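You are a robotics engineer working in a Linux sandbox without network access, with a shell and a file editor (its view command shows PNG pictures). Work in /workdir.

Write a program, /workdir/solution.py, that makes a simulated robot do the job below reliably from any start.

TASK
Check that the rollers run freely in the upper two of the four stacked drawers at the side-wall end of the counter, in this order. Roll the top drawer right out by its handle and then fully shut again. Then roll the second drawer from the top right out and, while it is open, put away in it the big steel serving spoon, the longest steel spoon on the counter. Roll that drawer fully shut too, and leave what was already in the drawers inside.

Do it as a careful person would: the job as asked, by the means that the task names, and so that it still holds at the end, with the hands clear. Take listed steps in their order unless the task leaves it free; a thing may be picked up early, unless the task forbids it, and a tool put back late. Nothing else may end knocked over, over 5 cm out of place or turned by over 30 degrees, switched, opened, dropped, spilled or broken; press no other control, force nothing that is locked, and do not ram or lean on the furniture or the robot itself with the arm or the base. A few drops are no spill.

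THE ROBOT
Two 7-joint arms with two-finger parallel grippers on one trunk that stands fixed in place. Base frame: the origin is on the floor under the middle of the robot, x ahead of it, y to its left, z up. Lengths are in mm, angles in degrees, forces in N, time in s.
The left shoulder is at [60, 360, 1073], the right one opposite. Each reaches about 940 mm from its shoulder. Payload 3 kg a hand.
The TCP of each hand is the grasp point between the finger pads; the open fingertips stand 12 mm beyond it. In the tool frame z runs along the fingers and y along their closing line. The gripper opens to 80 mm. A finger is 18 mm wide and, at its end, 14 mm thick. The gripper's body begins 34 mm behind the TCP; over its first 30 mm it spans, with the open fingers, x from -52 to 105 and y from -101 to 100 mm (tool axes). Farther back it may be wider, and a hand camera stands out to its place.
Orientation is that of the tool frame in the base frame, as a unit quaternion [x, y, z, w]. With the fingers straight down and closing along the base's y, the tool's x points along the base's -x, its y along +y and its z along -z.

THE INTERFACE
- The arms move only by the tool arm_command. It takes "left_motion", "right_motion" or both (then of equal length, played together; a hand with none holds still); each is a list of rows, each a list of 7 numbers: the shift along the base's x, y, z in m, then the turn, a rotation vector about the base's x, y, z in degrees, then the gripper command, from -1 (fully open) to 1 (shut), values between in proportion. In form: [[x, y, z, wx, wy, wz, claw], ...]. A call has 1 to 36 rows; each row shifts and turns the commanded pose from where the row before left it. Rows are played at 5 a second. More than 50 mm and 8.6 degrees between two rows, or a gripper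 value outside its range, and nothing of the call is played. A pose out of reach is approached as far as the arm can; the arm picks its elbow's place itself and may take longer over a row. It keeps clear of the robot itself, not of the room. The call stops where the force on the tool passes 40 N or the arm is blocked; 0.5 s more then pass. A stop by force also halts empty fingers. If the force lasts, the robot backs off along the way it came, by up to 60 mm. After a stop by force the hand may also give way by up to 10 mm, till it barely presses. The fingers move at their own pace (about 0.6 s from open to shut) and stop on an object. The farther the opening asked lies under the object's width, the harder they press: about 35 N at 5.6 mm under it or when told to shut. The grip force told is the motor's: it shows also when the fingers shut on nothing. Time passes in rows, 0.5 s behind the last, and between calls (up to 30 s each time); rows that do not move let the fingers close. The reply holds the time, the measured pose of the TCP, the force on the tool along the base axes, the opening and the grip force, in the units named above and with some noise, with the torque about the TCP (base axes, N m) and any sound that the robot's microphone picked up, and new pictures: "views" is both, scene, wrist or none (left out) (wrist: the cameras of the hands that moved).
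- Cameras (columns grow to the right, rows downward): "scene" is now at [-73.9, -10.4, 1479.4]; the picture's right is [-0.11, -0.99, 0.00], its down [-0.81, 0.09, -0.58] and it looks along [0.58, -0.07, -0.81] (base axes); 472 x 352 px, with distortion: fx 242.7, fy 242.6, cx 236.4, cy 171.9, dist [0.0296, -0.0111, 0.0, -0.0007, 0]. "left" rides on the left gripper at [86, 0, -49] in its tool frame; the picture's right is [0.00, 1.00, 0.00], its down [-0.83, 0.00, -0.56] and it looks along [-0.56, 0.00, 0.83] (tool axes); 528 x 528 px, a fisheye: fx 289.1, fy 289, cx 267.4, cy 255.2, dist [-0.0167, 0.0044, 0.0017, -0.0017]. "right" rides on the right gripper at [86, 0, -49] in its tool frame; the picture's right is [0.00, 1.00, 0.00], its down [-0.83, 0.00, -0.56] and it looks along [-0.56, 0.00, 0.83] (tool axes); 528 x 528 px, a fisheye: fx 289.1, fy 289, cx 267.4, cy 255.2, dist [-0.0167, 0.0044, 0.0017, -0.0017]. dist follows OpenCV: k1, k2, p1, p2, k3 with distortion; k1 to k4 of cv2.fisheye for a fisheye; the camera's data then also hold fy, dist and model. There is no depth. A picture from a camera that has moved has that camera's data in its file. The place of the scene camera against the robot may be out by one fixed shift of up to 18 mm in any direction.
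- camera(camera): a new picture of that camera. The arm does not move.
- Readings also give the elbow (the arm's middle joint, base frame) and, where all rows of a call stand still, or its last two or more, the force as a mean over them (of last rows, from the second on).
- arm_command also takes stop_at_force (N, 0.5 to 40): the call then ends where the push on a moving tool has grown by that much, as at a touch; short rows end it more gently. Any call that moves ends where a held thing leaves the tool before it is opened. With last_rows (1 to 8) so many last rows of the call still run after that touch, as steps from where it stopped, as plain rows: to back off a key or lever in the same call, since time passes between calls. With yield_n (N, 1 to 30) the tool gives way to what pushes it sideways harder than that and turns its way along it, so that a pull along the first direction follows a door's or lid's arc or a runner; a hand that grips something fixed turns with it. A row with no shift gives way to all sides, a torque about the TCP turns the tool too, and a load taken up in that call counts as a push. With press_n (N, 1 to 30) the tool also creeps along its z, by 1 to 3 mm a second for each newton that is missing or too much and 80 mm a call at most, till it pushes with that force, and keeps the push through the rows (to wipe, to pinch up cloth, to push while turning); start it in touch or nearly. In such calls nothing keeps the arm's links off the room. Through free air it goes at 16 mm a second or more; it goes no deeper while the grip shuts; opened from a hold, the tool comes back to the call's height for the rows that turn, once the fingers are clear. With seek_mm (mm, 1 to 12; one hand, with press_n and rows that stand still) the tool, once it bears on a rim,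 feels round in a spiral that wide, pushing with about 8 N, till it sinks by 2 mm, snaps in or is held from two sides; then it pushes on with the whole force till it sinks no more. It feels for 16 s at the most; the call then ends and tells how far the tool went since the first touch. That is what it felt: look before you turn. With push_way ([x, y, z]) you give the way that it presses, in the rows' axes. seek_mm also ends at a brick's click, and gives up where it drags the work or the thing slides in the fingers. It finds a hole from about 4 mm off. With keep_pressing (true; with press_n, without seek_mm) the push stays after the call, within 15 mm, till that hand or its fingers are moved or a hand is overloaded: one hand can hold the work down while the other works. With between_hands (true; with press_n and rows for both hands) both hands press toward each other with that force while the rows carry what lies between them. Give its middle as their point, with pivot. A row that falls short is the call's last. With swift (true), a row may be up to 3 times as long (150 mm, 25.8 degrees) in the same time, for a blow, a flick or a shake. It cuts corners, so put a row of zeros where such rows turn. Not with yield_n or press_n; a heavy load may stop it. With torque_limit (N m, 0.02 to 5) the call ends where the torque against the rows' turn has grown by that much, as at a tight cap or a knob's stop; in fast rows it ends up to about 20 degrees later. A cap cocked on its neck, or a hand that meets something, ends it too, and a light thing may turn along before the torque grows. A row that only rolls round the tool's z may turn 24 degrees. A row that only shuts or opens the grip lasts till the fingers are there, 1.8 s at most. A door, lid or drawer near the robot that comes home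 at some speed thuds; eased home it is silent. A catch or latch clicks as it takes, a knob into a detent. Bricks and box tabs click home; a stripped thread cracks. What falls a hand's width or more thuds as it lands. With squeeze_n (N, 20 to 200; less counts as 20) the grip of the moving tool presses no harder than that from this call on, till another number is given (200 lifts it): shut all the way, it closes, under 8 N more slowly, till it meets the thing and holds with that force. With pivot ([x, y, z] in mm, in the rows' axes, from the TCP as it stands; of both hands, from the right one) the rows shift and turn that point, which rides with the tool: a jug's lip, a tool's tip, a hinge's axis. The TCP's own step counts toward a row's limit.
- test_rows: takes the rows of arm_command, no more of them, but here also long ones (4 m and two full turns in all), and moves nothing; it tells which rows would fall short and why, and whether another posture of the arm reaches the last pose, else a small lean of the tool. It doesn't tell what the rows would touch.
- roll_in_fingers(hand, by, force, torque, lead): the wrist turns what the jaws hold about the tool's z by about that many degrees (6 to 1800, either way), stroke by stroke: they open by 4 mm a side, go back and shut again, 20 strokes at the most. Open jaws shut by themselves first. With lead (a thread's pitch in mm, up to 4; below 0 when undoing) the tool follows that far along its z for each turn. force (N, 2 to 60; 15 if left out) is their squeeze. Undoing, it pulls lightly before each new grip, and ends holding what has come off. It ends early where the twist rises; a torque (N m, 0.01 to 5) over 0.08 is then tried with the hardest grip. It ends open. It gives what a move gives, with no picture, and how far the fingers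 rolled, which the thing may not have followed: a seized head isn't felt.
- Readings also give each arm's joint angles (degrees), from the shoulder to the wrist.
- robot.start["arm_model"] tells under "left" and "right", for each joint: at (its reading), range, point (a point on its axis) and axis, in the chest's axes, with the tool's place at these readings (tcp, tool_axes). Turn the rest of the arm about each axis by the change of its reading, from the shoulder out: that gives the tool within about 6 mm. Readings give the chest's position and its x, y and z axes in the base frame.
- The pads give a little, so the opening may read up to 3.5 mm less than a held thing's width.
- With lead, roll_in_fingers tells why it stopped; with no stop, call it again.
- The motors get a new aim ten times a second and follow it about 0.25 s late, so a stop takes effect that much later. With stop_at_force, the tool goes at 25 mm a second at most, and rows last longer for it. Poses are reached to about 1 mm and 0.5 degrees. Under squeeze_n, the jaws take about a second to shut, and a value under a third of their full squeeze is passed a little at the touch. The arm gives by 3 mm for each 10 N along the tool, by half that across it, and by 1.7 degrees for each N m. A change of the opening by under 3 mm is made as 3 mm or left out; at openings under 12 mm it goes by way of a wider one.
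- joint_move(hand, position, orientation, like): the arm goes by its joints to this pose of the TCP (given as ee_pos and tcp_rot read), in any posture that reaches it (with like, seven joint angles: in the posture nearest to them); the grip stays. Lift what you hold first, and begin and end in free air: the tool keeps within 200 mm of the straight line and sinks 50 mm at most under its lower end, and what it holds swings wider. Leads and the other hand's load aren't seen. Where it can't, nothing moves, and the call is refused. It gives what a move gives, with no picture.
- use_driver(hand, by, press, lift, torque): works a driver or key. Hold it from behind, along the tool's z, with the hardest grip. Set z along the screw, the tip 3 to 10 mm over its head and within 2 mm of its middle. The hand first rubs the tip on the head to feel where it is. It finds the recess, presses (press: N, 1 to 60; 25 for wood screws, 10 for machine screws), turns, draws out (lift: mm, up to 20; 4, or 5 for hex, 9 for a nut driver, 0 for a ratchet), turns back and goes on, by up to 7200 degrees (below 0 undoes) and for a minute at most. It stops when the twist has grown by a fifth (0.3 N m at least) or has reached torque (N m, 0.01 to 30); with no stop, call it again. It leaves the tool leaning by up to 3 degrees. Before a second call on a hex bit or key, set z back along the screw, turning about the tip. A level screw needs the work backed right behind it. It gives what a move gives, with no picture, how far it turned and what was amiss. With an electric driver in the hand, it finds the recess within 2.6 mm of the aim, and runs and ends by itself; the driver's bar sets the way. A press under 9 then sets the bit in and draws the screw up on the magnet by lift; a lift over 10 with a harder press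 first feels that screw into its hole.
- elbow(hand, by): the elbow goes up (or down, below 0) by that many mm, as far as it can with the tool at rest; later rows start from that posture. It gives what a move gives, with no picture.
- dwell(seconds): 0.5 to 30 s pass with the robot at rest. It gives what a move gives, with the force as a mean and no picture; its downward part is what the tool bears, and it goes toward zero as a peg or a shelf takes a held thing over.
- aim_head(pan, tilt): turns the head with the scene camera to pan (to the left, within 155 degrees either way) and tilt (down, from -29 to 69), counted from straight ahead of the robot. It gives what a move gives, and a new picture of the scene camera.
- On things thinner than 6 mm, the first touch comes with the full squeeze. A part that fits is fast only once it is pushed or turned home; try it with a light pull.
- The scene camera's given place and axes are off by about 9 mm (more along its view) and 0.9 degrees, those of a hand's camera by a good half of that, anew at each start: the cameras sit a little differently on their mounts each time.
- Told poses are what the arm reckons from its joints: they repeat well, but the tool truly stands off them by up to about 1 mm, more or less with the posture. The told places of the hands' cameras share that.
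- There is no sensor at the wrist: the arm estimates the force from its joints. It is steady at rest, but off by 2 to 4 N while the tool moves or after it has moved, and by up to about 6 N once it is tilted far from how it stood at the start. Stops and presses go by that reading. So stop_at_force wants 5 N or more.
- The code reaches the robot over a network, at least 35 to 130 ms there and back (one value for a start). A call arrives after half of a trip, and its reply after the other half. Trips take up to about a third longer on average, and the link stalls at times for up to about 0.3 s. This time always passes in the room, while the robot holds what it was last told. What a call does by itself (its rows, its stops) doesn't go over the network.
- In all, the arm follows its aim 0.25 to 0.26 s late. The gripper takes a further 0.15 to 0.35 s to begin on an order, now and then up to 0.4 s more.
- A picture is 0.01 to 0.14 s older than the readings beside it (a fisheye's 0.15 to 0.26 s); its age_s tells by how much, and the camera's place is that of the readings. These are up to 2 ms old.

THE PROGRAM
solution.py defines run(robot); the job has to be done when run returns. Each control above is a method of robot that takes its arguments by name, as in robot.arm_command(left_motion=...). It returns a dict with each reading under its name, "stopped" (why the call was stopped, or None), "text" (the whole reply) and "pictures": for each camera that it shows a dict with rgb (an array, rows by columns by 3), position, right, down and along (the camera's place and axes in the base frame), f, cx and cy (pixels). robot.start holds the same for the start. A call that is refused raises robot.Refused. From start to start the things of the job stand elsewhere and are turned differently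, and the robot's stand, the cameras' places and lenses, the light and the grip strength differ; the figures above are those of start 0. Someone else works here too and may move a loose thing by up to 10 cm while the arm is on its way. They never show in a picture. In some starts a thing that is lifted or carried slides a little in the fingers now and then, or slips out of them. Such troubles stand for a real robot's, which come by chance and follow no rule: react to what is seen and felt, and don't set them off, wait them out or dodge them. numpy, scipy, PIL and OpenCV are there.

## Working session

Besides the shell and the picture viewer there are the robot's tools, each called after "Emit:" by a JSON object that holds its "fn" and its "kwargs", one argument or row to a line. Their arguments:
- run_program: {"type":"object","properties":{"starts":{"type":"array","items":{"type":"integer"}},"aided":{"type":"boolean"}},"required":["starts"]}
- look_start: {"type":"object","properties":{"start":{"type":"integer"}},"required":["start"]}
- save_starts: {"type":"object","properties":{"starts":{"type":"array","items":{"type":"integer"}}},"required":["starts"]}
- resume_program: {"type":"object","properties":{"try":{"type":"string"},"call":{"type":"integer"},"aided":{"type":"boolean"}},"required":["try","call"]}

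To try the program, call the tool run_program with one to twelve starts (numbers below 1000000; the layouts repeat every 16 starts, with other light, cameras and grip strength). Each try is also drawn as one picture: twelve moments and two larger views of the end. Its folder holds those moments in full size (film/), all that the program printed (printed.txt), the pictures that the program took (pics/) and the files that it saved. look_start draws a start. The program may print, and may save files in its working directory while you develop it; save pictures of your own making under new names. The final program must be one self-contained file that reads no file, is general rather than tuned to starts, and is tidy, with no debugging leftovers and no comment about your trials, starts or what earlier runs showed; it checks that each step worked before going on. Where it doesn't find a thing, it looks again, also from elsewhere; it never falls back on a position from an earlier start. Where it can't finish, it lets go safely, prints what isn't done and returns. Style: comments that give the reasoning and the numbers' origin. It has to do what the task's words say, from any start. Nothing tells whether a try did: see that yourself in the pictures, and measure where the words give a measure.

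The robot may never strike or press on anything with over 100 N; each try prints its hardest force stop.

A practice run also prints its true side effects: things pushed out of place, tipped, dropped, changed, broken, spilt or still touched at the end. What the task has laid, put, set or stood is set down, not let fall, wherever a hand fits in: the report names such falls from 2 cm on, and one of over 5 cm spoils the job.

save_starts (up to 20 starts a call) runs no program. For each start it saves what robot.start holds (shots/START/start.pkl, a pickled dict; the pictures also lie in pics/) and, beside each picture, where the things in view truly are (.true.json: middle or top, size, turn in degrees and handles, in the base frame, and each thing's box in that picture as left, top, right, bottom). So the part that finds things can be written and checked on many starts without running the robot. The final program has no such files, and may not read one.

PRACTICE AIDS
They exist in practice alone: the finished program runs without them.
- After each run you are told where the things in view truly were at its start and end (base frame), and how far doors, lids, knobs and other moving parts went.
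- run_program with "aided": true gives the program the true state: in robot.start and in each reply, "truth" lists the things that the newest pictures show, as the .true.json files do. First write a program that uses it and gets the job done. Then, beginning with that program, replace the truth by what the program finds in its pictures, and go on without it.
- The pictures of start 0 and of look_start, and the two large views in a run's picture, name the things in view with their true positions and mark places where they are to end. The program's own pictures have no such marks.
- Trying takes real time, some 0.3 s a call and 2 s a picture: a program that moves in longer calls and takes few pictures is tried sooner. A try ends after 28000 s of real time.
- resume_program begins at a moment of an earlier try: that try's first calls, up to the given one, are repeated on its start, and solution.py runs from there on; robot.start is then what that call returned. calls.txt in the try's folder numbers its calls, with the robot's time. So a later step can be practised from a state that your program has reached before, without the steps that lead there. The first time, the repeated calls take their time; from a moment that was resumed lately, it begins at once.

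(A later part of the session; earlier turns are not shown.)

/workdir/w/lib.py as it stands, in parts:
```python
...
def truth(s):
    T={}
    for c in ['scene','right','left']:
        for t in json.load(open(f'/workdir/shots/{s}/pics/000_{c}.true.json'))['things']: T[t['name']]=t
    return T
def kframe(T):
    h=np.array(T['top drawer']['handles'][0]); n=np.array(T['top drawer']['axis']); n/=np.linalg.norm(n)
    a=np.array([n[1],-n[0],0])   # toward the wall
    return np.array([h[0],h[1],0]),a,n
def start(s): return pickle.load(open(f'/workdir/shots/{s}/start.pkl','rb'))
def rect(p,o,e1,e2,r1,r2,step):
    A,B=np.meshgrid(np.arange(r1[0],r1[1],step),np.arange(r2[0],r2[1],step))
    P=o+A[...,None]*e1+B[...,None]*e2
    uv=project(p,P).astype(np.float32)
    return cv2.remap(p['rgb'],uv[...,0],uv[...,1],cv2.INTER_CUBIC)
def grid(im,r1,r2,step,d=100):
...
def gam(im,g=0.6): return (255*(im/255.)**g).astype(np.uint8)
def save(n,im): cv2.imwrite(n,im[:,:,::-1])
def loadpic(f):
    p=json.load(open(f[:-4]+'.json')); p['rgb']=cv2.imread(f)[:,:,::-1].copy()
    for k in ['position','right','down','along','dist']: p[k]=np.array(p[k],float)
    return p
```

View /workdir/w/o.png

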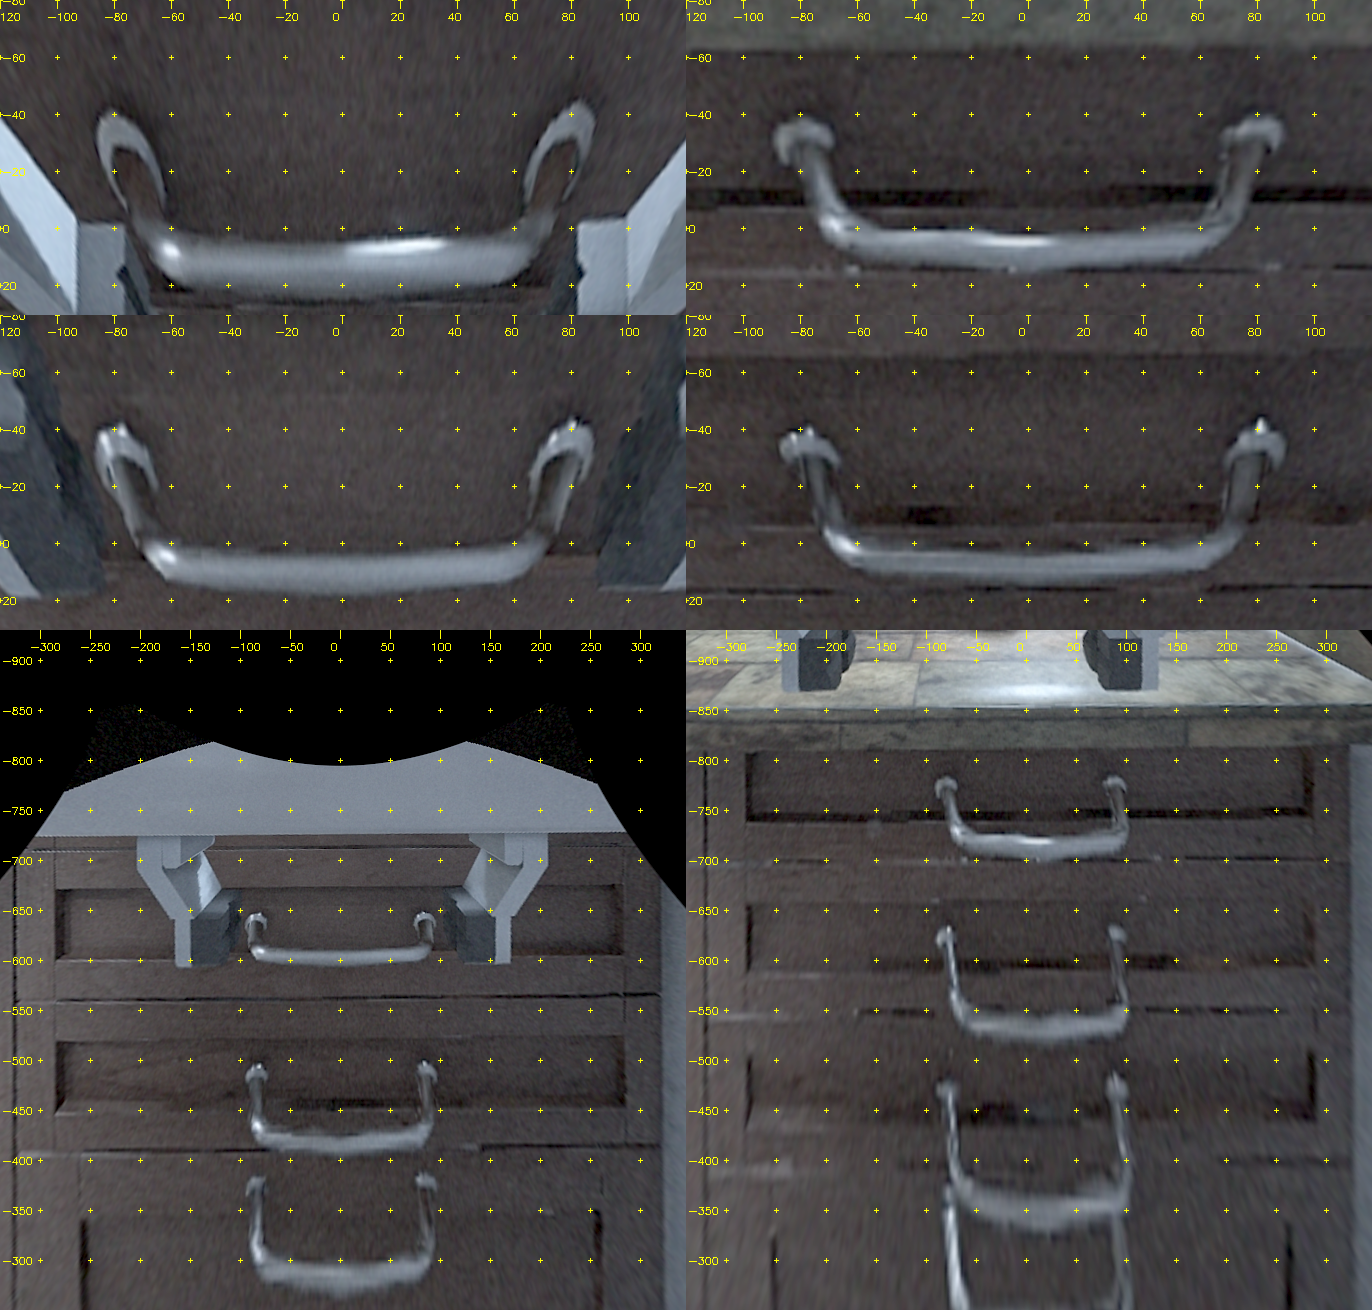

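```bash
cd /workdir/w; cat > kin.py <<'E'
import numpy as np
from scipy.spatial.transform import Rotation as Rot
Z=np.array([0,0,1.])
def rodr(ax,q):
    K=np.array([[0,-ax[2],ax[1]],[ax[2],0,-ax[0]],[-ax[1],ax[0],0]])
    return np.eye(3)+np.sin(q)[:,None,None]*K+(1-np.cos(q))[:,None,None]*(K@K)
class Arm:
    def __init__(s,m,chest=np.array([0,0,1073.])):
        s.q0=np.radians(m['at']); s.lim=np.radians(m['range'])
        s.p=np.array(m['point'])+chest; s.ax=np.array(m['axis']); s.ax/=np.linalg.norm(s.ax,axis=1,keepdims=True)
        s.tcp=np.array(m['tcp'])+chest; s.R=Rot.from_matrix(np.array(m['tool_axes']).T).as_matrix()
        p,ax=s.p,s.ax
        up=(p[2]-p[1])/np.linalg.norm(p[2]-p[1]); fore=ax[4]*np.sign(ax[4]@(p[4]-p[3]))
        tz=s.R[:,2]; side=ax[5]*np.sign(ax[5]@np.cross(tz,p[4]-p[6]))
        top=p[6]-tz*((p[6]-p[4])@tz)
        B=[(1,p[1]+d*up,62) for d in (100,170,240)]+[(1,p[1]+d*ax[1],62) for d in(-70,70)]
        B+=[(3,p[3]+d*ax[3],58) for d in(-60,0,60)]
        B+=[(4,p[4]-d*fore,60) for d in(290,220)]+[(4,p[4]-d*fore+e*side,r) for d,e,r in((150,70,45),(80,85,40),(0,80,52),(0,20,55))]
        B+=[(5,top+d*tz,48) for d in(-35,15)]+[(6,top+70*tz,50)]
        T=lambda x,y,z:s.tcp+s.R@np.array([x,y,z])
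        B+=[(6,T(0,y,z),30) for y in(-75,-38,0,38,75) for z in(-64,-88)]+[(6,T(86,0,-55),24),(6,T(55,0,-85),24),(6,T(-50,0,-122),28)]
        s.link=np.array([b[0] for b in B]); s.c=np.array([b[1] for b in B]); s.r=np.array([b[2] for b in B],float)
    def frames(s,q):
        N=len(q); R=np.tile(np.eye(3),(N,1,1)); t=np.zeros((N,3)); Rs=[];ts=[]
        for i in range(7):
            Ri=rodr(s.ax[i],q[:,i]-s.q0[i]); t=t+np.einsum('nij,nj->ni',R,s.p[i]-Ri@s.p[i]); R=R@Ri; Rs.append(R);ts.append(t)
        return np.stack(Rs,1),np.stack(ts,1)
    def fk(s,q):
        Rs,ts=s.frames(q); P=Rs[:,6]@s.tcp+ts[:,6]; R=Rs[:,6]@s.R
        ax=np.einsum('nkij,kj->nki',Rs,s.ax); p=np.einsum('nkij,kj->nki',Rs,s.p)+ts
        J=np.concatenate([np.cross(ax,P[:,None]-p)/300,ax],2).transpose(0,2,1)
        return P,R,J
    def balls(s,q):
        Rs,ts=s.frames(q); return np.einsum('nkij,kj->nki',Rs[:,s.link],s.c)+ts[:,s.link]
    def ik(s,q,P,R,it=40,margin=0.05):
        q=q.copy()
        for k in range(it):
            p,r,J=s.fk(q); e=np.concatenate([(P-p)/300,Rot.from_matrix(R@r.transpose(0,2,1)).as_rotvec()],1)
            dq=np.einsum('nji,nj->ni',J,np.linalg.solve(J@J.transpose(0,2,1)+2e-3*np.eye(6),e[...,None])[...,0])
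            m=np.abs(dq).max(1,keepdims=True); q=np.clip(q+dq*np.minimum(1,0.4/(m+1e-9)),s.lim[:,0]+margin,s.lim[:,1]-margin)
        p,r,J=s.fk(q); err=np.linalg.norm(P-p,axis=1)+200*Rot.from_matrix(R@r.transpose(0,2,1)).magnitude()
        return q,err
def boxd(P,lo,hi):
    d=np.maximum(np.array(lo)-P,P-np.array(hi)); return np.linalg.norm(np.maximum(d,0),axis=-1)+np.minimum(d.max(-1),0)
def grip(a,n,pitch,yaw,flip):
    p,y=np.radians(pitch),np.radians(yaw)
    b=np.cos(p)*n+np.sin(p)*Z; up=-np.sin(p)*n+np.cos(p)*Z
    z=-(np.cos(y)*b+np.sin(y)*a); Y=up*flip
    return np.stack([np.cross(Y,z),Y,z],1)
E
cat > feas.py <<'E'
from lib import *; from kin import *
import sys,itertools
rng=np.random.default_rng(0)
def clear(arm,hand,q,o,a,n,zh,s):
    B=arm.balls(q); K=np.stack([(B-o)@a,(B-o)@n,B[...,2]],-1)
    d=[boxd(K,(-3000,-700,868),(300,-8,905)),boxd(K,(-3000,-700,0),(300,-22,868)),290-K[...,0],
       boxd(K,(-283,-500,zh-70),(283,s-22,zh+70)),boxd(B,(-220,-490,715),(170,490,740))]
    if zh<700: d.append(boxd(K,(-75,-30,792),(75,11,803)))
    for sy in(1,-1):
        c=np.hypot(B[...,0]-60,B[...,1]-360*sy); dz=np.maximum(np.maximum(740-B[...,2],B[...,2]-1073),0)
        dd=np.hypot(c,dz)-80
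        if (sy==1)==(hand=='left'): dd=np.where(arm.link>=4,dd,999)
        d.append(dd)
    return (np.min(d,0)-arm.r).min(1)
PI=[0,15,30,45];YA=[-45,-30,-15,0,15,30,45]
for st in map(int,sys.argv[1:]):
    S=start(st); o,a,n=kframe(truth(st))
    for zh in(797,653):
      for hand in('left','right'):
        arm=Arm(S['arm_model'][hand]); lines=['']*4
        for s in(0,150,330,475):
            C=list(itertools.product(PI,YA,(-45,0,45),(1,-1))); M=8
            P=np.array([o+off*a+(s+5)*n+zh*Z for _,_,off,_ in C]).repeat(M,0); R=np.array([grip(a,n,p,y,f) for p,y,_,f in C]).repeat(M,0)
            q=arm.q0+rng.normal(size=(len(P),7))*[.7,.4,.7,.4,1,.5,1.2]
            q,e=arm.ik(q,P,R); c=np.where(e<2,clear(arm,hand,q,o,a,n,zh,s),-99).reshape(4,7,-1).max(-1)
            for i in range(4): lines[i]+=' |'+''.join('%4d'%v if v>-50 else '   .' for v in c[i])
        print(st,zh,hand); print('\n'.join(lines))
E
python3 feas.py 9 0 1 8 7
```

```text
9 797 left
 |  28  38  44  47  44  38  28 |  42  52  58  58  58  52  42 |   8   8  10  27  33  52  42 | -20 -36   .   . -13   7  33
 |   7  17  23   .  23  17   7 |  23  33  39  42  39  33  23 |  23  33  39  41  39  33  23 | -29   .   .   .  -4   5  23
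 | -15  -6   0   0   0  -6 -15 |   3  13  20   .  20  13   3 |   3  13  20  22  20  13   3 | -15   .   .   . -43   0   3
 | -38 -30 -26 -24 -26 -30 -38 | -13  -4   2   4   2  -4 -13 | -13  -4   2   4   2  -3 -13 | -13  -4   .   .  -2  -4 -13
9 797 right
 |  28  38  44  47  44  38  28 |  42  52  58  58  58  52  42 |   9   9  10  27  21  19  35 | -20 -36   .   .   .   .   .
 |   7  17  23  25  23  17   7 |  23  33  39  43  39  33  23 |  23  33  39  41  39  33  23 | -16 -31   .   .   .   .   .
 | -15  -6   0   1   0  -6 -15 |   3  13  20  22  20  13   3 |   3  13  20  22  20  13   3 |  -4  -9   .   .   .   .   .
 | -37 -30 -26 -24 -26 -30 -38 | -13  -4   2   4   2  -4 -13 | -13  -4   2   4   2  -3 -13 | -13  -4 -30 -19 -28 -30 -13
9 653 left
 |  42  50  54  56  54  50  42 |  42  52  58  58  58  52  42 | -41 -23 -25  -1  22  18  42 |   . -41   .   . -23  -9   7
 |  21  29  31  31  31  29  21 |  23  33  39  42  39  33  23 | -30 -40 -30   7  33  33  23 | -30 -40   . -48 -44 -17  23
 |  -1   7  13   .  13   7  -1 |   3  13  20   .  20  13   3 | -49 -28 -37  22  20  13   3 |   .   .   .   . -12  10   3
 | -24 -16 -12 -10 -12 -16 -24 | -13  -4   2   4   2  -3 -13 | -13  -4   2   .   2  -4 -13 | -48 -39 -43 -19   2  -4 -13
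9 653 right
 |  42  50  54  56  54  51  42 |  42  52  58  58  58  52   . | -41 -47 -42 -41 -48   .   . |   . -49   .   .   .   .   .
 |  21  29  31  31  31  29  21 |  23  33  40  41  39  33  23 | -30 -40 -43 -34 -25 -28   . | -43 -41   .   .   .   .   .
 |  -1   7  13  13  13   7  -1 |   3  13  20  22  20  13   3 | -49 -28  -3  12  20  13   3 |   .   .   .   .   .   .   .
 | -24 -16 -12 -10 -12 -16 -24 | -13  -3   2   4   2  -4 -13 | -13  -4   2   4   2  -4 -13 | -48 -39 -43 -19 -28 -34   .
0 797 left
 |  28  38  44  47  44  38  28 |  42  52  58  58  58  52  42 |  27  33  33  58  58  52  42 | -28   . -21   4  51  52  42
 |   7  17   .  25  23  17   7 |  23  33   .  41  39  33  23 |  23  33  39  41  39  33  23 |   .   .   .  26  39  33  23
 | -15  -6   0   0   0  -6 -15 |   3  13   .  22  20  13   3 |   3  13   .  22  20  13   3 | -11   .   0  22  20  13   3
 | -38 -30 -26 -24 -26 -30 -38 | -13  -4   2   4   2  -4 -13 | -13  -4   .   4   2  -4 -13 | -13   .   .   4   2  -4 -13
0 797 right
 |  28  38  44  47  44  38   . |  42  52  58  58  58  52   . |  19  33  30  30   3   .   . | -28   .   .   .   .   .   .
 |   7  17  23  25  23  17   7 |  23  33  39  41  39  33   . |  23  33  39  41  37   .   . | -24   .   .   .   .   .   .
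 | -15  -6   0   0   0  -6 -15 |   3  13  20  22  20  13   3 |   3  13  20  22  20  13   . | -12 -42 -39   .   .   .   .
 | -37 -30 -26 -24 -26 -30 -38 | -13  -4   2   4   2  -3 -13 | -13  -4   2   4   2  -4   . | -13 -17   1 -14 -39   .   .
0 653 left
 |  42  50  54  56  54  50  42 |  42  52  58  58  58  52  42 |  30  31  33  57  58  52  42 |   . -43 -33 -17   0  36  42
 |  21  29  31  31  31  29  21 |  23  33  32  42  39  33  23 |   8  15  32  41  39  33  23 | -40 -47 -46 -23  35  33  23
 |  -1   7   .  13  13   7  -1 |   3  13   .  22  20  13   3 |   3  13  20  22  20  13   3 | -49 -42 -17   5  20  13   3
 | -24 -16 -12 -10 -12 -16 -24 | -13  -4   2   4   2  -3 -13 | -13  -4   .   4   2  -4 -13 | -20 -17   2   4   2  -4 -13
0 653 right
 |  42  50  54  56  54   .   . |  42  52  58  58   .   .   . |  29   7 -37   .   .   .   . |   .   .   .   .   .   .   .
 |  21  29  31  31  31   .   . |  23  33  39  41  39   .   . |   8  15 -18 -40   .   .   . |   .   .   .   .   .   .   .
 | -15   7  13  13  13   7   . |   3  13  20  22  20  13   . |   3  13  20  17  14   .   . | -49   .   .   .   .   .   .
 | -24 -16 -12 -10 -12 -16   . | -13  -4   2   4   2  -4   . | -13  -4   2   4   2   .   . | -21 -17 -21 -15   .   .   .
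1 797 left
 |  28  38  44  47  44  38  28 |  42  52  58  58  58  52  42 |  42  52  58  58  59  52  42 |  42  52  58  58  58  52  42
 |   7  17  23  25  23  17   7 |  23   .  39  41  39  33  23 |  23   .  39  42  39  33  23 |  23  33  39  41  39  33  23
 | -15  -6   0   1   0  -6 -15 |   3  13  20  22  20  13   3 |   3   .  20  22  20  13   3 | -15  13  20  22  20  13   3
 | -38 -30 -26 -24 -26 -30 -38 | -13  -4   2   4   2  -4 -13 | -13  -4   2   4   2  -4 -13 | -13   .   2   4   2  -4 -13
1 797 right
 |  28  38  44  47   .   .   . |  42  52  58   .   .   .   . |  40  52  33   .   .   .   . |  23   .   .   .   .   .   .
 |   7  17  23  25   .   .   . |  23  33  39  41   .   .   . |  23  33  39   .   .   .   . |  14  22   .   .   .   .   .
 | -15  -6   0   0   .   .   . |   3  13  20  22   .   .   . |   3  13  20   .   .   .   . |   3  13   .   .   .   .   .
 | -38 -30 -26 -24   .   .   . | -13  -4   2   4   .   .   . | -13  -4   2   4   .   .   . | -12  -4   2   .   .   .   .
1 653 left
 |  42  50  54  56  54   .   . |  42  52  58  58  58  52  42 |  42  52  58  58  59  52  42 |  42  52  58  58  58  53  42
 |  21  29  31  31  31  29   . |  23  33  39  41  39  33  23 |  23  33  39  41  39  33  23 |  23  22  39  41  39  34  23
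 |  -1   7  13  13  13   7   . |   3   7  20  22  20  13   3 |   3   .  20  22  20  13   3 |   3  13  20  22  20  14   3
 | -24 -16 -12 -10 -12 -16   . | -13  -4   2   4   2  -4 -12 | -13   .   2   4   2  -3 -13 | -13   .   2   4   2  -4 -13
1 653 right
 | -18   7   .   .   .   .   . |  42  52   .   .   .   .   . |  33   .   .   .   .   .   . |   .   .   .   .   .   .   .
 |  21  29   .   .   .   .   . |  23  33  39   .   .   .   . |  23  33   .   .   .   .   . |   .   .   .   .   .   .   .
 |  -1   7  13   .   .   .   . |   3  13  20   .   .   .   . |   3  13   .   .   .   .   . |  -6   .   .   .   .   .   .
 | -24 -16 -12   .   .   .   . | -13  -4   2   4   .   .   . | -13  -4   2   .   .   .   . | -13  -4   .   .   .   .   .
8 797 left
 |  28  38  44  47  44  38  28 |  42  52  58  58  58  52  42 |  42  52  58  58  58  52  42 |  42  52  57  58  58  52  42
 |   7  17   .  25  23  17   7 |  23  33   .  41  39  33  23 |  23  33  39  41  39  33  23 |  23  33  39  41  39  33  23
 | -15  -6   0   1   0  -6 -15 |   3  13   .  22  20  13   3 |   3   .  20  22  20  13   3 |   3   .  20  22  20  13   3
 | -38 -30 -26 -24 -26 -30 -36 | -13  -4   2   4   2  -4 -13 | -13  -4   2   4   2  -4 -13 | -13   .   2   4   2  -4 -13
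8 797 right
 |  28  38  44  47   .   .   . |  42  52  58  58   .   .   . |  42  52  58  58   .   .   . |  21  26   0   .   .   .   .
 |   7  17  23  25  23   .   . |  23  33  39  41  39   .   . |  23  33  39  42   .   .   . |  23  33  39   .   .   .   .
 | -15  -6   0   0   0   .   . |   3  13  20  22  20   .   . |   3  13  20  22   .   .   . |   3  13  20   .   .   .   .
 | -38 -30 -26 -24 -26   .   . | -13  -4   2   4   2   .   . | -13  -4   2   4   2   .   . | -13  -3   2   4   .   .   .
8 653 left
 |   .   .  54  56   .   .   . |  42  52  58  58  58  52  42 |  42  52  58  58  58  52  42 |  42  52  58  58  58  52  42
 |   .  29  31  31  31   .   . |  23  33  39  41  39  33  23 |  23  33  39  41  39  33  23 |  23  33  39  42  39  33  23
 |   .   7   .   .  13   .   . |   3  13   .  22  20  14   3 |   3  13  20  22  20  14   3 |   3  13  20  22  20  13   3
 |   . -16 -12 -10 -12   .   . | -12  -4   2   4   2  -3 -13 | -13  -4   .   4   2  -4 -13 | -13   .   2   4   2  -4 -13
8 653 right
 |  42  50  54   .   .   .   . |  42  52  58   .   .   .   . |  42   7   .   .   .   .   . |   5   .   .   .   .   .   .
 |  21  29  31   .   .   .   . |  23  33  39  42   .   .   . |  23  33  39   .   .   .   . |  15  -9   .   .   .   .   .
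 |  -1   7  13  13   .   .   . |   3  14  20  22   .   .   . |   3  13  20  22   .   .   . |   3   7  -4   .   .   .   .
 | -24 -16 -12 -10   .   .   . | -13  -4   2   4   2   .   . | -13  -4   3   4   .   .   . | -13  -3   2   .   .   .   .
7 797 left
 |   .   .   .   .   .   .   . |  42  52  58   .   .   .   . |  42  52  58  58  58  52   . |  42  52  58  58  59  52  42
 |   .   .   .   .   .   .   . |  24   .  33   .   .   .   . |  23  33  39  41  39  33  23 |   .  33  39  41  40  33  23
 |   .   .   .   .   .   .   . |   5   .  20  23   .   .   . |   .  13  20  22  20  13   3 |   .  13  20  22  20  14   3
 |   .   .   .   .   .   .   . | -13  -3   2   .   .   .   . | -13  -4   2   4   2  -3 -13 |   .  -4   2   4   2  -3 -13
7 797 right
 |  28  38  44  47  44  38  28 |  42  52  58  58  58  52  42 |  42  52  59  58  59  52  42 |  39  52  58  58   .   .   .
 |   7  17  23  25  23  17   7 |  23  33  39  41  39  33  23 |  23  33  39  41  39  33  23 |  23  33  39  42  39   .   .
 | -15  -6   0   0   0  -6 -15 |   3  13  20  22  20  13   3 |   3  13  20  22  20  13   3 |   3  14  20  22  20  14   .
 | -37 -30 -26 -24 -26 -30 -38 | -13  -4   2   4   2  -4 -13 | -13  -4   2   4   2  -4 -13 | -13  -4   2   4   2  -4 -13
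7 653 left
 |   .   .   .   .   .   .   . |   .   .   .   .   .   .   . |  42  52  58  58  58   .   . |  42  52  58  58  58  52   .
 |   .   .   .   .   .   .   . |   .   .   .   .   .   .   . |  23  33  39  41  39   .   . |  23  34  39  41  39  33  23
 |   .   .   .   .   .   .   . |   .   .   .   .   .   .   . |   3  13  20  22  20  13   . |   .  13  20  22  20  13   3
 |   .   .   .   .   .   .   . |   .   .   .   .   .   .   . | -13  -4   2   4   2  -4   . |   .  -3   2   4   3  -3 -13
7 653 right
 |  42  50  54  56  54  50  42 |  42  52  58  58  59  52  42 |  42  52  58  58  59   .   . |  42  52  58   .   .   .   .
 |  21  29  31  31  31  29  21 |  23  33  39  42  40  33  23 |  23  34  39  42  40  34   . |  23  33  40  42   .   .   .
 |  -1   7  13  13  13   7  -1 |   3  13  20  22  20  14   4 |   3  13  20  22  20  13   3 |   3  14  20  22  20   .   .
 | -24 -16 -11 -10 -12 -16 -23 | -13  -4   2   4   2  -4 -13 | -13  -3   2   4   2  -4 -13 | -13  -3   2   4   2  -4   .
```

```bash
cd /workdir; cat > solution.py <<'E'
import numpy as np
from scipy.spatial.transform import Rotation as Rot
Z=np.array([0,0,1.]);X=np.array([1,0,0.]);Y=np.array([0,1,0.])
def go(robot,st,hand,p,R,g=-1,views=None):
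    p0=np.array(st[hand+'_ee_pos']);R0=Rot.from_quat(st[hand+'_tcp_rot'])
    rv=(Rot.from_matrix(R)*R0.inv()).as_rotvec(degrees=True); d=np.array(p)-p0
    n=int(max(np.linalg.norm(d)/30,np.linalg.norm(rv)/7))+1
    kw={'views':views} if views else {}
    r=robot.arm_command(**{hand+'_motion':[[*(d/n/1000),*(rv/n),g]]*n+[[0]*6+[g]]*2},**kw)
    print(r['stopped'],r[hand+'_ee_pos'],r[hand+'_tcp_rot']); return r
def ori(z,x):
    z=z/np.linalg.norm(z); x=x-z*(x@z); x/=np.linalg.norm(x); return np.stack([x,np.cross(z,x),z],1)
def run(robot):
    r=robot.start
    r=go(robot,r,'right',[450,-120,1100],ori(-Z,-X))
    r=go(robot,r,'left',[450,200,1090],ori(-Z-0.8*Y,Y))
    robot.camera(camera='left')
    r=go(robot,r,'right',[450,-80,1100],ori(-Z,-X),g=0.7)
    robot.camera(camera='left')
    r=go(robot,r,'right',[450,-80,1100],ori(-Z,-Y),g=0.7)
    robot.camera(camera='left')
E
```

```text
(no output)
```

Emit:
{"fn": "run_program", "kwargs": {
  "starts": [1],
  "aided": true
}}

```text
start 1: the program ran to its end; ended at 12 s after 7 calls; force stops 0; side effects: none; picture: runs/003_start1/film.png
truly, at the start (base frame, mm): top drawer middle [983.0, -151.0, 779.0], slid to 0.0 (shut 0.0, open 475.0); second drawer middle [983.0, -151.0, 635.0], slid to 0.0 (shut 0.0, open 475.0); serving spoon middle [736.0, -107.0, 916.0], turned 50.0 degrees
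truly, at the end (base frame, mm): top drawer middle [983.0, -151.0, 779.0], slid to 0.0 (shut 0.0, open 475.0); second drawer middle [983.0, -151.0, 635.0], slid to 0.0 (shut 0.0, open 475.0); serving spoon middle [736.0, -107.0, 916.0], turned 50.0 degrees
truly, parts that move: top drawer slides from 0 (shut) to 475 (open) mm: 0 at the start, 0 to 0 on the way, 0 at the end; second drawer slides from 0 (shut) to 475 (open) mm: 0 at the start, 0 to 0 on the way, 0 at the end
None [449.8, -119.8, 1100.1] [0.0, 1.0, 0.0, 0.0]
None [450.1, 199.6, 1089.9] [0.667, 0.668, -0.233, 0.233]
None [450.6, -79.7, 1100.2] [0.001, 1.0, -0.002, 0.0]
None [450.6, -79.7, 1100.2] [0.708, -0.707, 0.0, 0.0]
```

```bash
cd /workdir/w; ls ../runs/003_start1/pics/*.png; cat > a.py <<'E'
from lib import *
Z=np.array([0,0,1.]);X=np.array([1,0,0.])
ims=[]
for k,t in [(3,[449.8,-119.8,1100]),(5,[450.6,-79.7,1100]),(7,[450.6,-79.7,1100])]:
    p=loadpic(f'../runs/003_start1/pics/{k:03d}_left.png')
    r1,r2=(-130,130),(-260,40)
    ims.append(grid(gam(rect(p,np.array(t),X,-Z,r1,r2,0.5),0.8),r1,r2,0.5,20))
save('o.png',np.hstack(ims))
E
python3 a.py
```

```text
../runs/003_start1/pics/000_left.png
../runs/003_start1/pics/000_right.png
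../runs/003_start1/pics/000_scene.png
../runs/003_start1/pics/004_left.png
../runs/003_start1/pics/006_left.png
../runs/003_start1/pics/009_left.pngTraceback (most recent call last):
  File "/workdir/w/a.py", line 5, in <module>
    p=loadpic(f'../runs/003_start1/pics/{k:03d}_left.png')
  File "/workdir/w/lib.py", line 55, in loadpic
    p=json.load(open(f[:-4]+'.json')); p['rgb']=cv2.imread(f)[:,:,::-1].copy()
                ~~~~^^^^^^^^^^^^^^^^
FileNotFoundError: [Errno 2] No such file or directory: '../runs/003_start1/pics/003_left.json'
```

View /workdir/w/o.png

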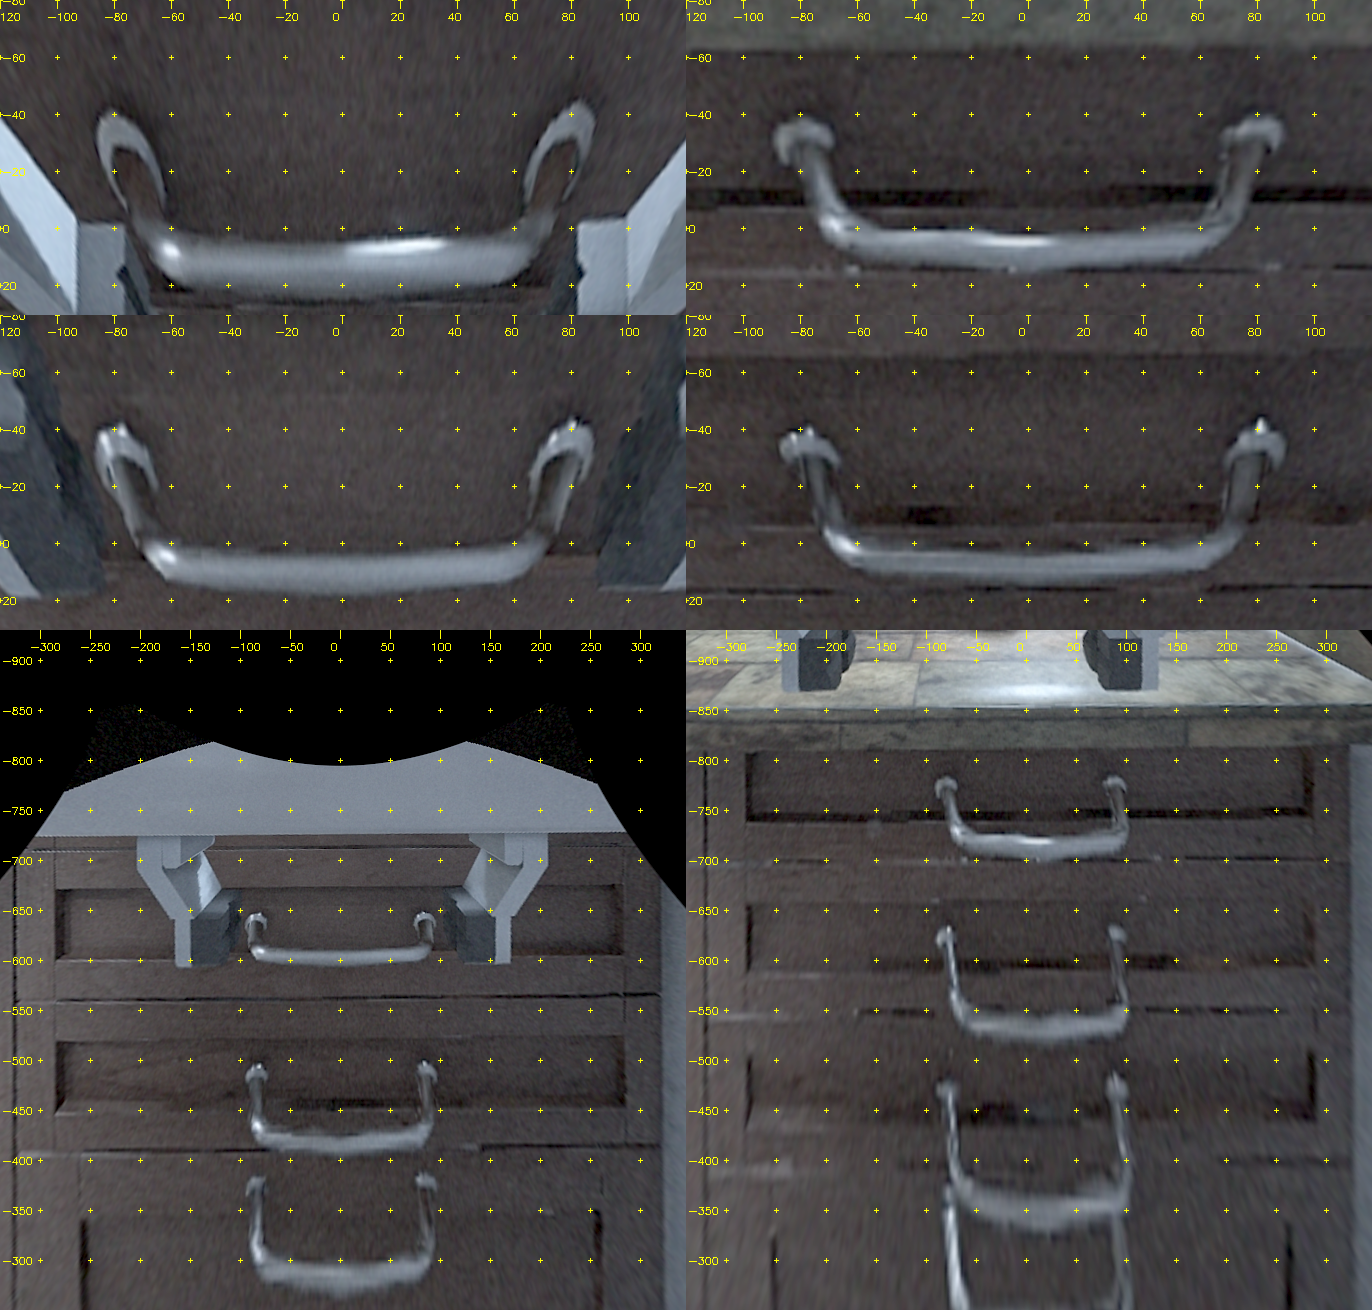

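```bash
cd /workdir/w; sed -i 's/(3,\[449/(4,[449/; s/(5,\[450/(6,[450/; s/(7,\[450/(9,[450/' a.py; python3 a.py
```

```text
(no output)
```

View /workdir/w/o.png

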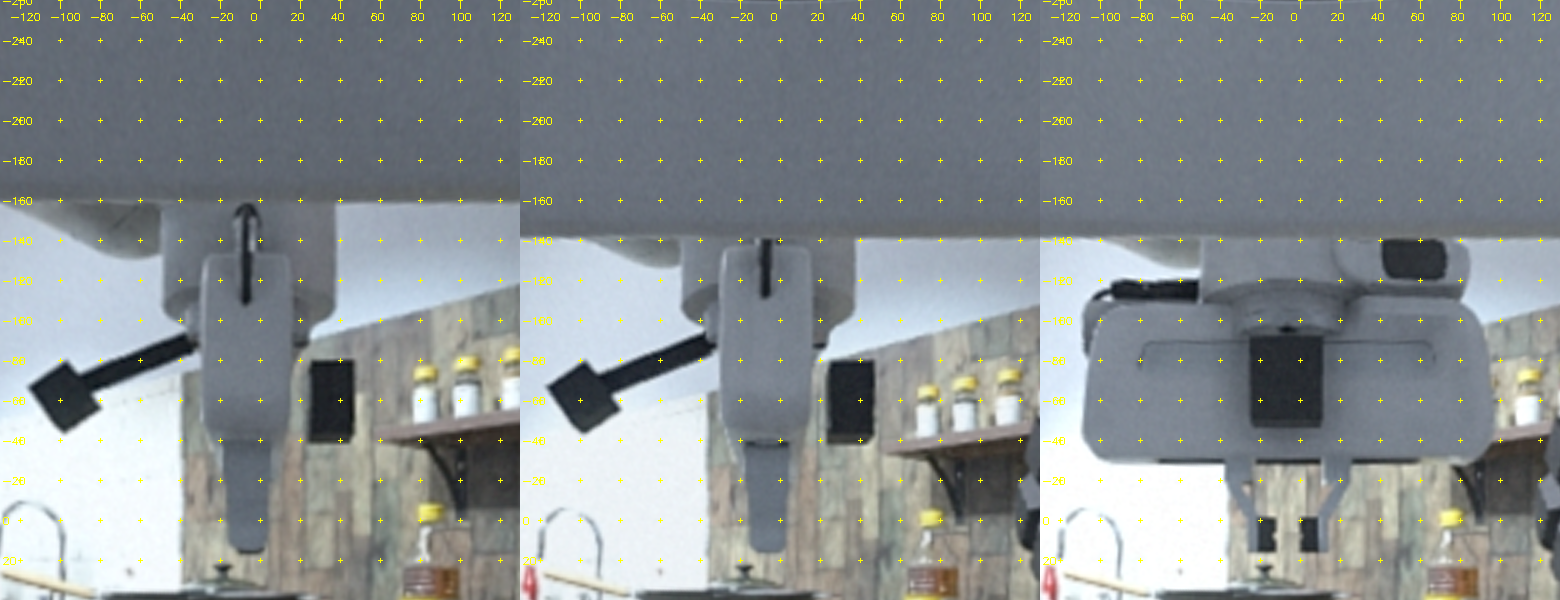

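```bash
cd /workdir/w; python3 - <<'E'
s=open('kin.py').read()
a=s.index("        B+=[(6,T(0,y,z),30)"); b=s.index("        s.link=")
s=s[:a]+"""        B+=[(6,T(0,y,-52),21) for y in(-83,-42,0,42,83)]+[(6,T(0,y,-85),28) for y in(-72,-30,30,72)]
        B+=[(6,T(88,0,-53),21),(6,T(55,0,-78),12),(6,T(-40,0,-50),17),(6,T(-40,0,-72),17),(6,T(0,-55,-122),32),(6,T(0,55,-122),32)]
"""+s[b:]
s+='''
def clear(arm,hand,q,o,a,n,zh,s,parts=False):
    B=arm.balls(q); K=np.stack([(B-o)@a,(B-o)@n,B[...,2]],-1)
    d=[boxd(K,(-3000,-700,868),(300,-8,905)),boxd(K,(-3000,-700,0),(300,-22,868)),290-K[...,0],
       boxd(K,(-283,-500,zh-70),(283,s-22,zh+70)),boxd(B,(-220,-490,715),(170,490,740))]
    if zh<700: d.append(boxd(K,(-75,-30,792),(75,11,803)))
    for sy in(1,-1):
        c=np.hypot(B[...,0]-60,B[...,1]-360*sy); dz=np.maximum(np.maximum(740-B[...,2],B[...,2]-1073),0)
        dd=np.hypot(c,dz)-80
        if (sy==1)==(hand=='left'): dd=np.where(arm.link>=4,dd,999)
        d.append(dd)
    if parts: return (np.array(d)-arm.r)
    return (np.min(d,0)-arm.r).min(1)
'''
open('kin.py','w').write(s)
E
cat > plan.py <<'E'
from lib import *; from kin import *
import sys,itertools
np.set_printoptions(linewidth=200,suppress=True)
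rng=np.random.default_rng(0)
for st in map(int,sys.argv[1:]):
    S=start(st); o,a,n=kframe(truth(st))
    for zh in(797,653):
      out=[]
      for hand in('left','right'):
        arm=Arm(S['arm_model'][hand])
        C=[c for c in itertools.product((0,10,20),(-45,-30,-15,0,15,30,45),(-45,0,45),(1,-1)) if abs(c[1])<=15 or (c[1]*c[3]<0 and c[1]*c[2]>0)]; M=16
        P=np.array([o+off*a+5*n+zh*Z for _,_,off,_ in C]).repeat(M,0); R=np.array([grip(a,n,p,y,f) for p,y,_,f in C]).repeat(M,0)
        q=arm.q0+rng.normal(size=(len(P),7))*[.7,.4,.7,.4,1,.5,1.2]
        q,e=arm.ik(q,P,R); q0=q.copy(); c=np.where(e<2,clear(arm,hand,q,o,a,n,zh,0),-99); c0=c.copy(); mm=np.full(len(q),999.)
        for s in np.linspace(0,480,17)[1:]:
            q,e=arm.ik(q,P+s*n,R,it=5); c=np.minimum(c,np.where(e<2,clear(arm,hand,q,o,a,n,zh,s),-99))
            mm=np.minimum(mm,np.degrees(np.minimum(q-arm.lim[:,0],arm.lim[:,1]-q)).min(1))
        sc=np.minimum(c,30)+np.minimum(mm,20)
        for k in range(len(C)):
            i=k*M+np.argmax(sc[k*M:k*M+M]); out.append((sc[i],hand,C[k],c[i],mm[i],q0[i],q[i]))
      out.sort(key=lambda t:-t[0])
      for t in out[:2]: print(st,zh,t[1],t[2],'clear %d margin %d'%t[3:5],np.degrees(t[5]).round(),np.degrees(t[6]).round())
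E
python3 plan.py 9 0 2 5 4 6 1 8 7
```

```text
9 797 left (0, 45, 45, -1) clear 17 margin 20 [ 28.  59.  -5.  92. 114.  81. -62.] [  11.   43.  -27.  153.   76.  105. -106.]
9 797 left (0, 30, 45, -1) clear 20 margin 14 [ 42.  55. -16. 102. 138.  81. -65.] [  28.   53.  -39.  159.   94.  124. -109.]
9 653 left (0, 45, 45, -1) clear 17 margin 20 [ 30.  83.  -9.  70. 120.  84. -62.] [  19.   75.  -25.  132.   90.  117. -113.]
9 653 left (10, 45, 45, -1) clear 16 margin 18 [ 43.  82. -24.  75. 131.  86. -50.] [  39.   81.  -35.  137.  105.  128. -102.]
0 797 left (0, 30, 45, -1) clear 33 margin 26 [ 26.  59. -10.  93. 126.  79. -62.] [   7.   46.  -34.  147.   83.  113. -100.]
0 797 left (0, 15, 45, -1) clear 42 margin 19 [ 16.  55.   6.  99. 136.  67. -76.] [  -9.   40.  -22.  154.   90.  104. -102.]
0 653 left (0, 30, 45, -1) clear 33 margin 20 [ 15.  82.   4.  70. 116.  73. -67.] [  -7.   69.  -18.  127.   86.  107. -106.]
0 653 left (10, 30, 45, -1) clear 32 margin 22 [ 33.  79. -17.  75. 132.  76. -54.] [ 19.  75. -34. 133. 104. 120. -98.]
2 797 left (0, 30, 45, -1) clear 33 margin 21 [ 25.  62.   1.  84. 125.  69. -63.] [   3.   40.  -20.  152.   90.  103. -100.]
2 797 left (10, 30, 45, -1) clear 21 margin 17 [ 17.  60.  12.  84. 113.  54. -57.] [-12.  30.  -5. 156.  89.  84. -91.]
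2 653 left (10, 30, 45, -1) clear 32 margin 21 [ 27.  82.  -2.  64. 123.  62. -55.] [   7.   63.  -17.  137.  101.  101. -100.]
2 653 left (0, 30, 45, -1) clear 33 margin 17 [ 25.  87.  -1.  60. 126.  70. -63.] [   7.   70.  -18.  132.   99.  111. -107.]
5 797 left (0, 15, 45, -1) clear 42 margin 23 [  3.  76.  37.  68. 114.  41. -77.] [ -49.   42.   27.  150.   94.   73. -100.]
5 797 left (0, 30, 45, -1) clear 33 margin 29 [ 35.  75. -20.  64. 135.  72. -48.] [ 26.  48. -37. 144. 103. 117. -89.]
5 653 left (10, 15, 0, -1) clear 35 margin 17 [ 32.  89.  -2.  48. 139.  46. -59.] [ 11.  62. -13. 141. 122. 102. -99.]
5 653 left (10, 15, -45, 1) clear 29 margin 16 [ 25.  89.  17.  51. 130.  40. 109.] [-11.  62.   4. 142. 115.  86.  69.]
4 797 left (0, 0, 45, 1) clear 44 margin 20 [ -6.  71.  38.  83. 136.  44.  83.] [-54.  40.  21. 153.  99.  79.  77.]
4 797 left (0, 0, 45, -1) clear 44 margin 20 [ -6.  70.  37.  83. 136.  45. -97.] [ -53.   40.   20.  153.  100.   79. -103.]
4 653 left (10, 15, 0, -1) clear 35 margin 22 [ 23.  81.   3.  65. 133.  53. -65.] [  -2.   62.  -14.  138.  109.   98. -100.]
4 653 left (10, 15, 45, -1) clear 35 margin 20 [ 25.  84.  -5.  60. 134.  56. -58.] [  4.  64. -22. 133. 110. 104. -94.]
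6 797 left (0, 0, 0, 1) clear 44 margin 20 [ -1.  67.  30.  83. 140.  48.  88.] [-41.  38.  10. 153. 103.  86.  78.]
6 797 left (0, 0, 0, -1) clear 43 margin 20 [  5.  64.  23.  84. 143.  51. -88.] [ -31.   37.    2.  153.  106.   92. -100.]
6 653 left (10, 15, -45, -1) clear 35 margin 22 [ 24.  81.   1.  65. 134.  54. -64.] [  0.  62. -16. 137. 110. 100. -99.]
6 653 left (10, 0, 0, -1) clear 36 margin 19 [ 12.  84.  18.  62. 140.  42. -83.] [ -23.   59.   -2.  138.  112.   88. -105.]
1 797 left (0, 0, -45, 1) clear 43 margin 21 [-12.  76.  46.  80. 130.  39.  79.] [-69.  45.  32. 152.  95.  68.  77.]
1 797 left (0, 0, -45, -1) clear 44 margin 21 [-10.  75.  44.  81. 131.  41. -99.] [ -65.   43.   29.  152.   96.   72. -103.]
1 653 left (10, 0, -45, 1) clear 36 margin 19 [ 16.  83.  12.  62. 143.  44. 100.] [-14.  60.  -8. 138. 116.  94.  78.]
1 653 left (10, 0, -45, -1) clear 36 margin 19 [ 12.  84.  18.  61. 139.  41. -83.] [ -24.   59.   -2.  137.  112.   87. -105.]
8 797 left (0, 0, 0, 1) clear 44 margin 20 [ 11.  72.  22.  68. 142.  44.  96.] [-27.  37.   7. 151. 114.  90.  81.]
8 797 left (0, 0, 45, 1) clear 43 margin 22 [  7.  76.  25.  60. 133.  41. 101.] [-38.  39.  14. 145. 109.  83.  84.]
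8 653 left (10, 0, -45, 1) clear 36 margin 14 [ 23.  93.  15.  41. 144.  34. 102.] [-14.  60.   1. 140. 123.  89.  73.]
8 653 left (10, 15, -45, -1) clear 35 margin 13 [ 30.  96.  -6.  37. 135.  46. -51.] [  8.  62. -16. 136. 118. 100. -95.]
7 797 right (0, -30, -45, 1) clear 33 margin 29 [ -25.   42.   20.  137. -131.   99. -100.] [  18.   70.   43.   93. -101.  129. -115.]
7 797 right (0, -15, -45, 1) clear 42 margin 31 [  -0.   43.    1.  128. -104.   88.  -99.] [  36.   68.   21.   78.  -75.  122. -117.]
7 653 right (10, -30, -45, 1) clear 32 margin 24 [  26.   67.  -24.  119. -109.   61.  -75.] [  49.   75.    2.   80.  -70.   92. -108.]
7 653 right (0, -30, -45, 1) clear 33 margin 17 [  22.   70.  -19.  116. -107.   74.  -81.] [  48.   81.    6.   72.  -75.  103. -114.]
```

```bash
cd /workdir; cat > solution.py <<'E'
import numpy as np
from scipy.spatial.transform import Rotation as Rot
Z=np.array([0,0,1.])
def grip(a,n,pitch,yaw,flip):
    p,y=np.radians(pitch),np.radians(yaw)
    b=np.cos(p)*n+np.sin(p)*Z; up=-np.sin(p)*n+np.cos(p)*Z
    z=-(np.cos(y)*b+np.sin(y)*a); Y=up*flip
    return np.stack([np.cross(Y,z),Y,z],1)
def run(robot):
    st=robot.start
    T={t['name']:t for t in st['truth']}
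    h=np.array(T['top drawer']['handles'][0]); n=np.array(T['top drawer']['axis']); n/=np.linalg.norm(n)
    a=np.array([n[1],-n[0],0]); o=h*[1,1,0]
    K=lambda A,N,z:o+A*a+N*n+z*Z
    hand='left'
    def log(r):
        p=np.array(r[hand+'_ee_pos'])-o; f=np.array(r[hand+'_contact_force'])
        print(r['time_s'],r['stopped'],np.round([p@a,p@n,p[2]],1),'F',np.round([f@a,f@n,f[2]],1),r[hand+'_gripper_width'],r[hand+'_grasp_force'],r[hand+'_joint angles'],[r[k] for k in r if 'sound' in k or 'hear' in k])
        return r
    def step(d,g,k,**kw):
        return log(robot.arm_command(**{hand+'_motion':[[*(np.array(d)/k/1000),0,0,0,g]]*k},**kw))
    R=grip(a,n,0,45,-1); qt=list(Rot.from_matrix(R).as_quat())
    r=log(robot.joint_move(hand=hand,position=list(K(45,65,797)),orientation=qt,like=[28,59,-5,92,114,81,-62]))
    print(r['text'])
    for zh in (797,653):
        step(0*n,0,3,views='both')
        step(-58*n,0,5)
        step(0*n,1,4,views='both')
        for i in range(4): r=step(75*n,1,4)
        r=step(200*n,1,36,stop_at_force=15,views='both'); print(r['text'])
        robot.camera(camera='right')
        s=(np.array(r[hand+'_ee_pos'])-o)@n
        step(-(s-40)*n,1,20)
        r=step(-60*n,1,12,stop_at_force=15);print(r['text'])
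        step(0*n,0,4)
        step(58*n,0,4)
        if zh==797: step(-144*Z,0,6)
E
```

```text
(no output)
```

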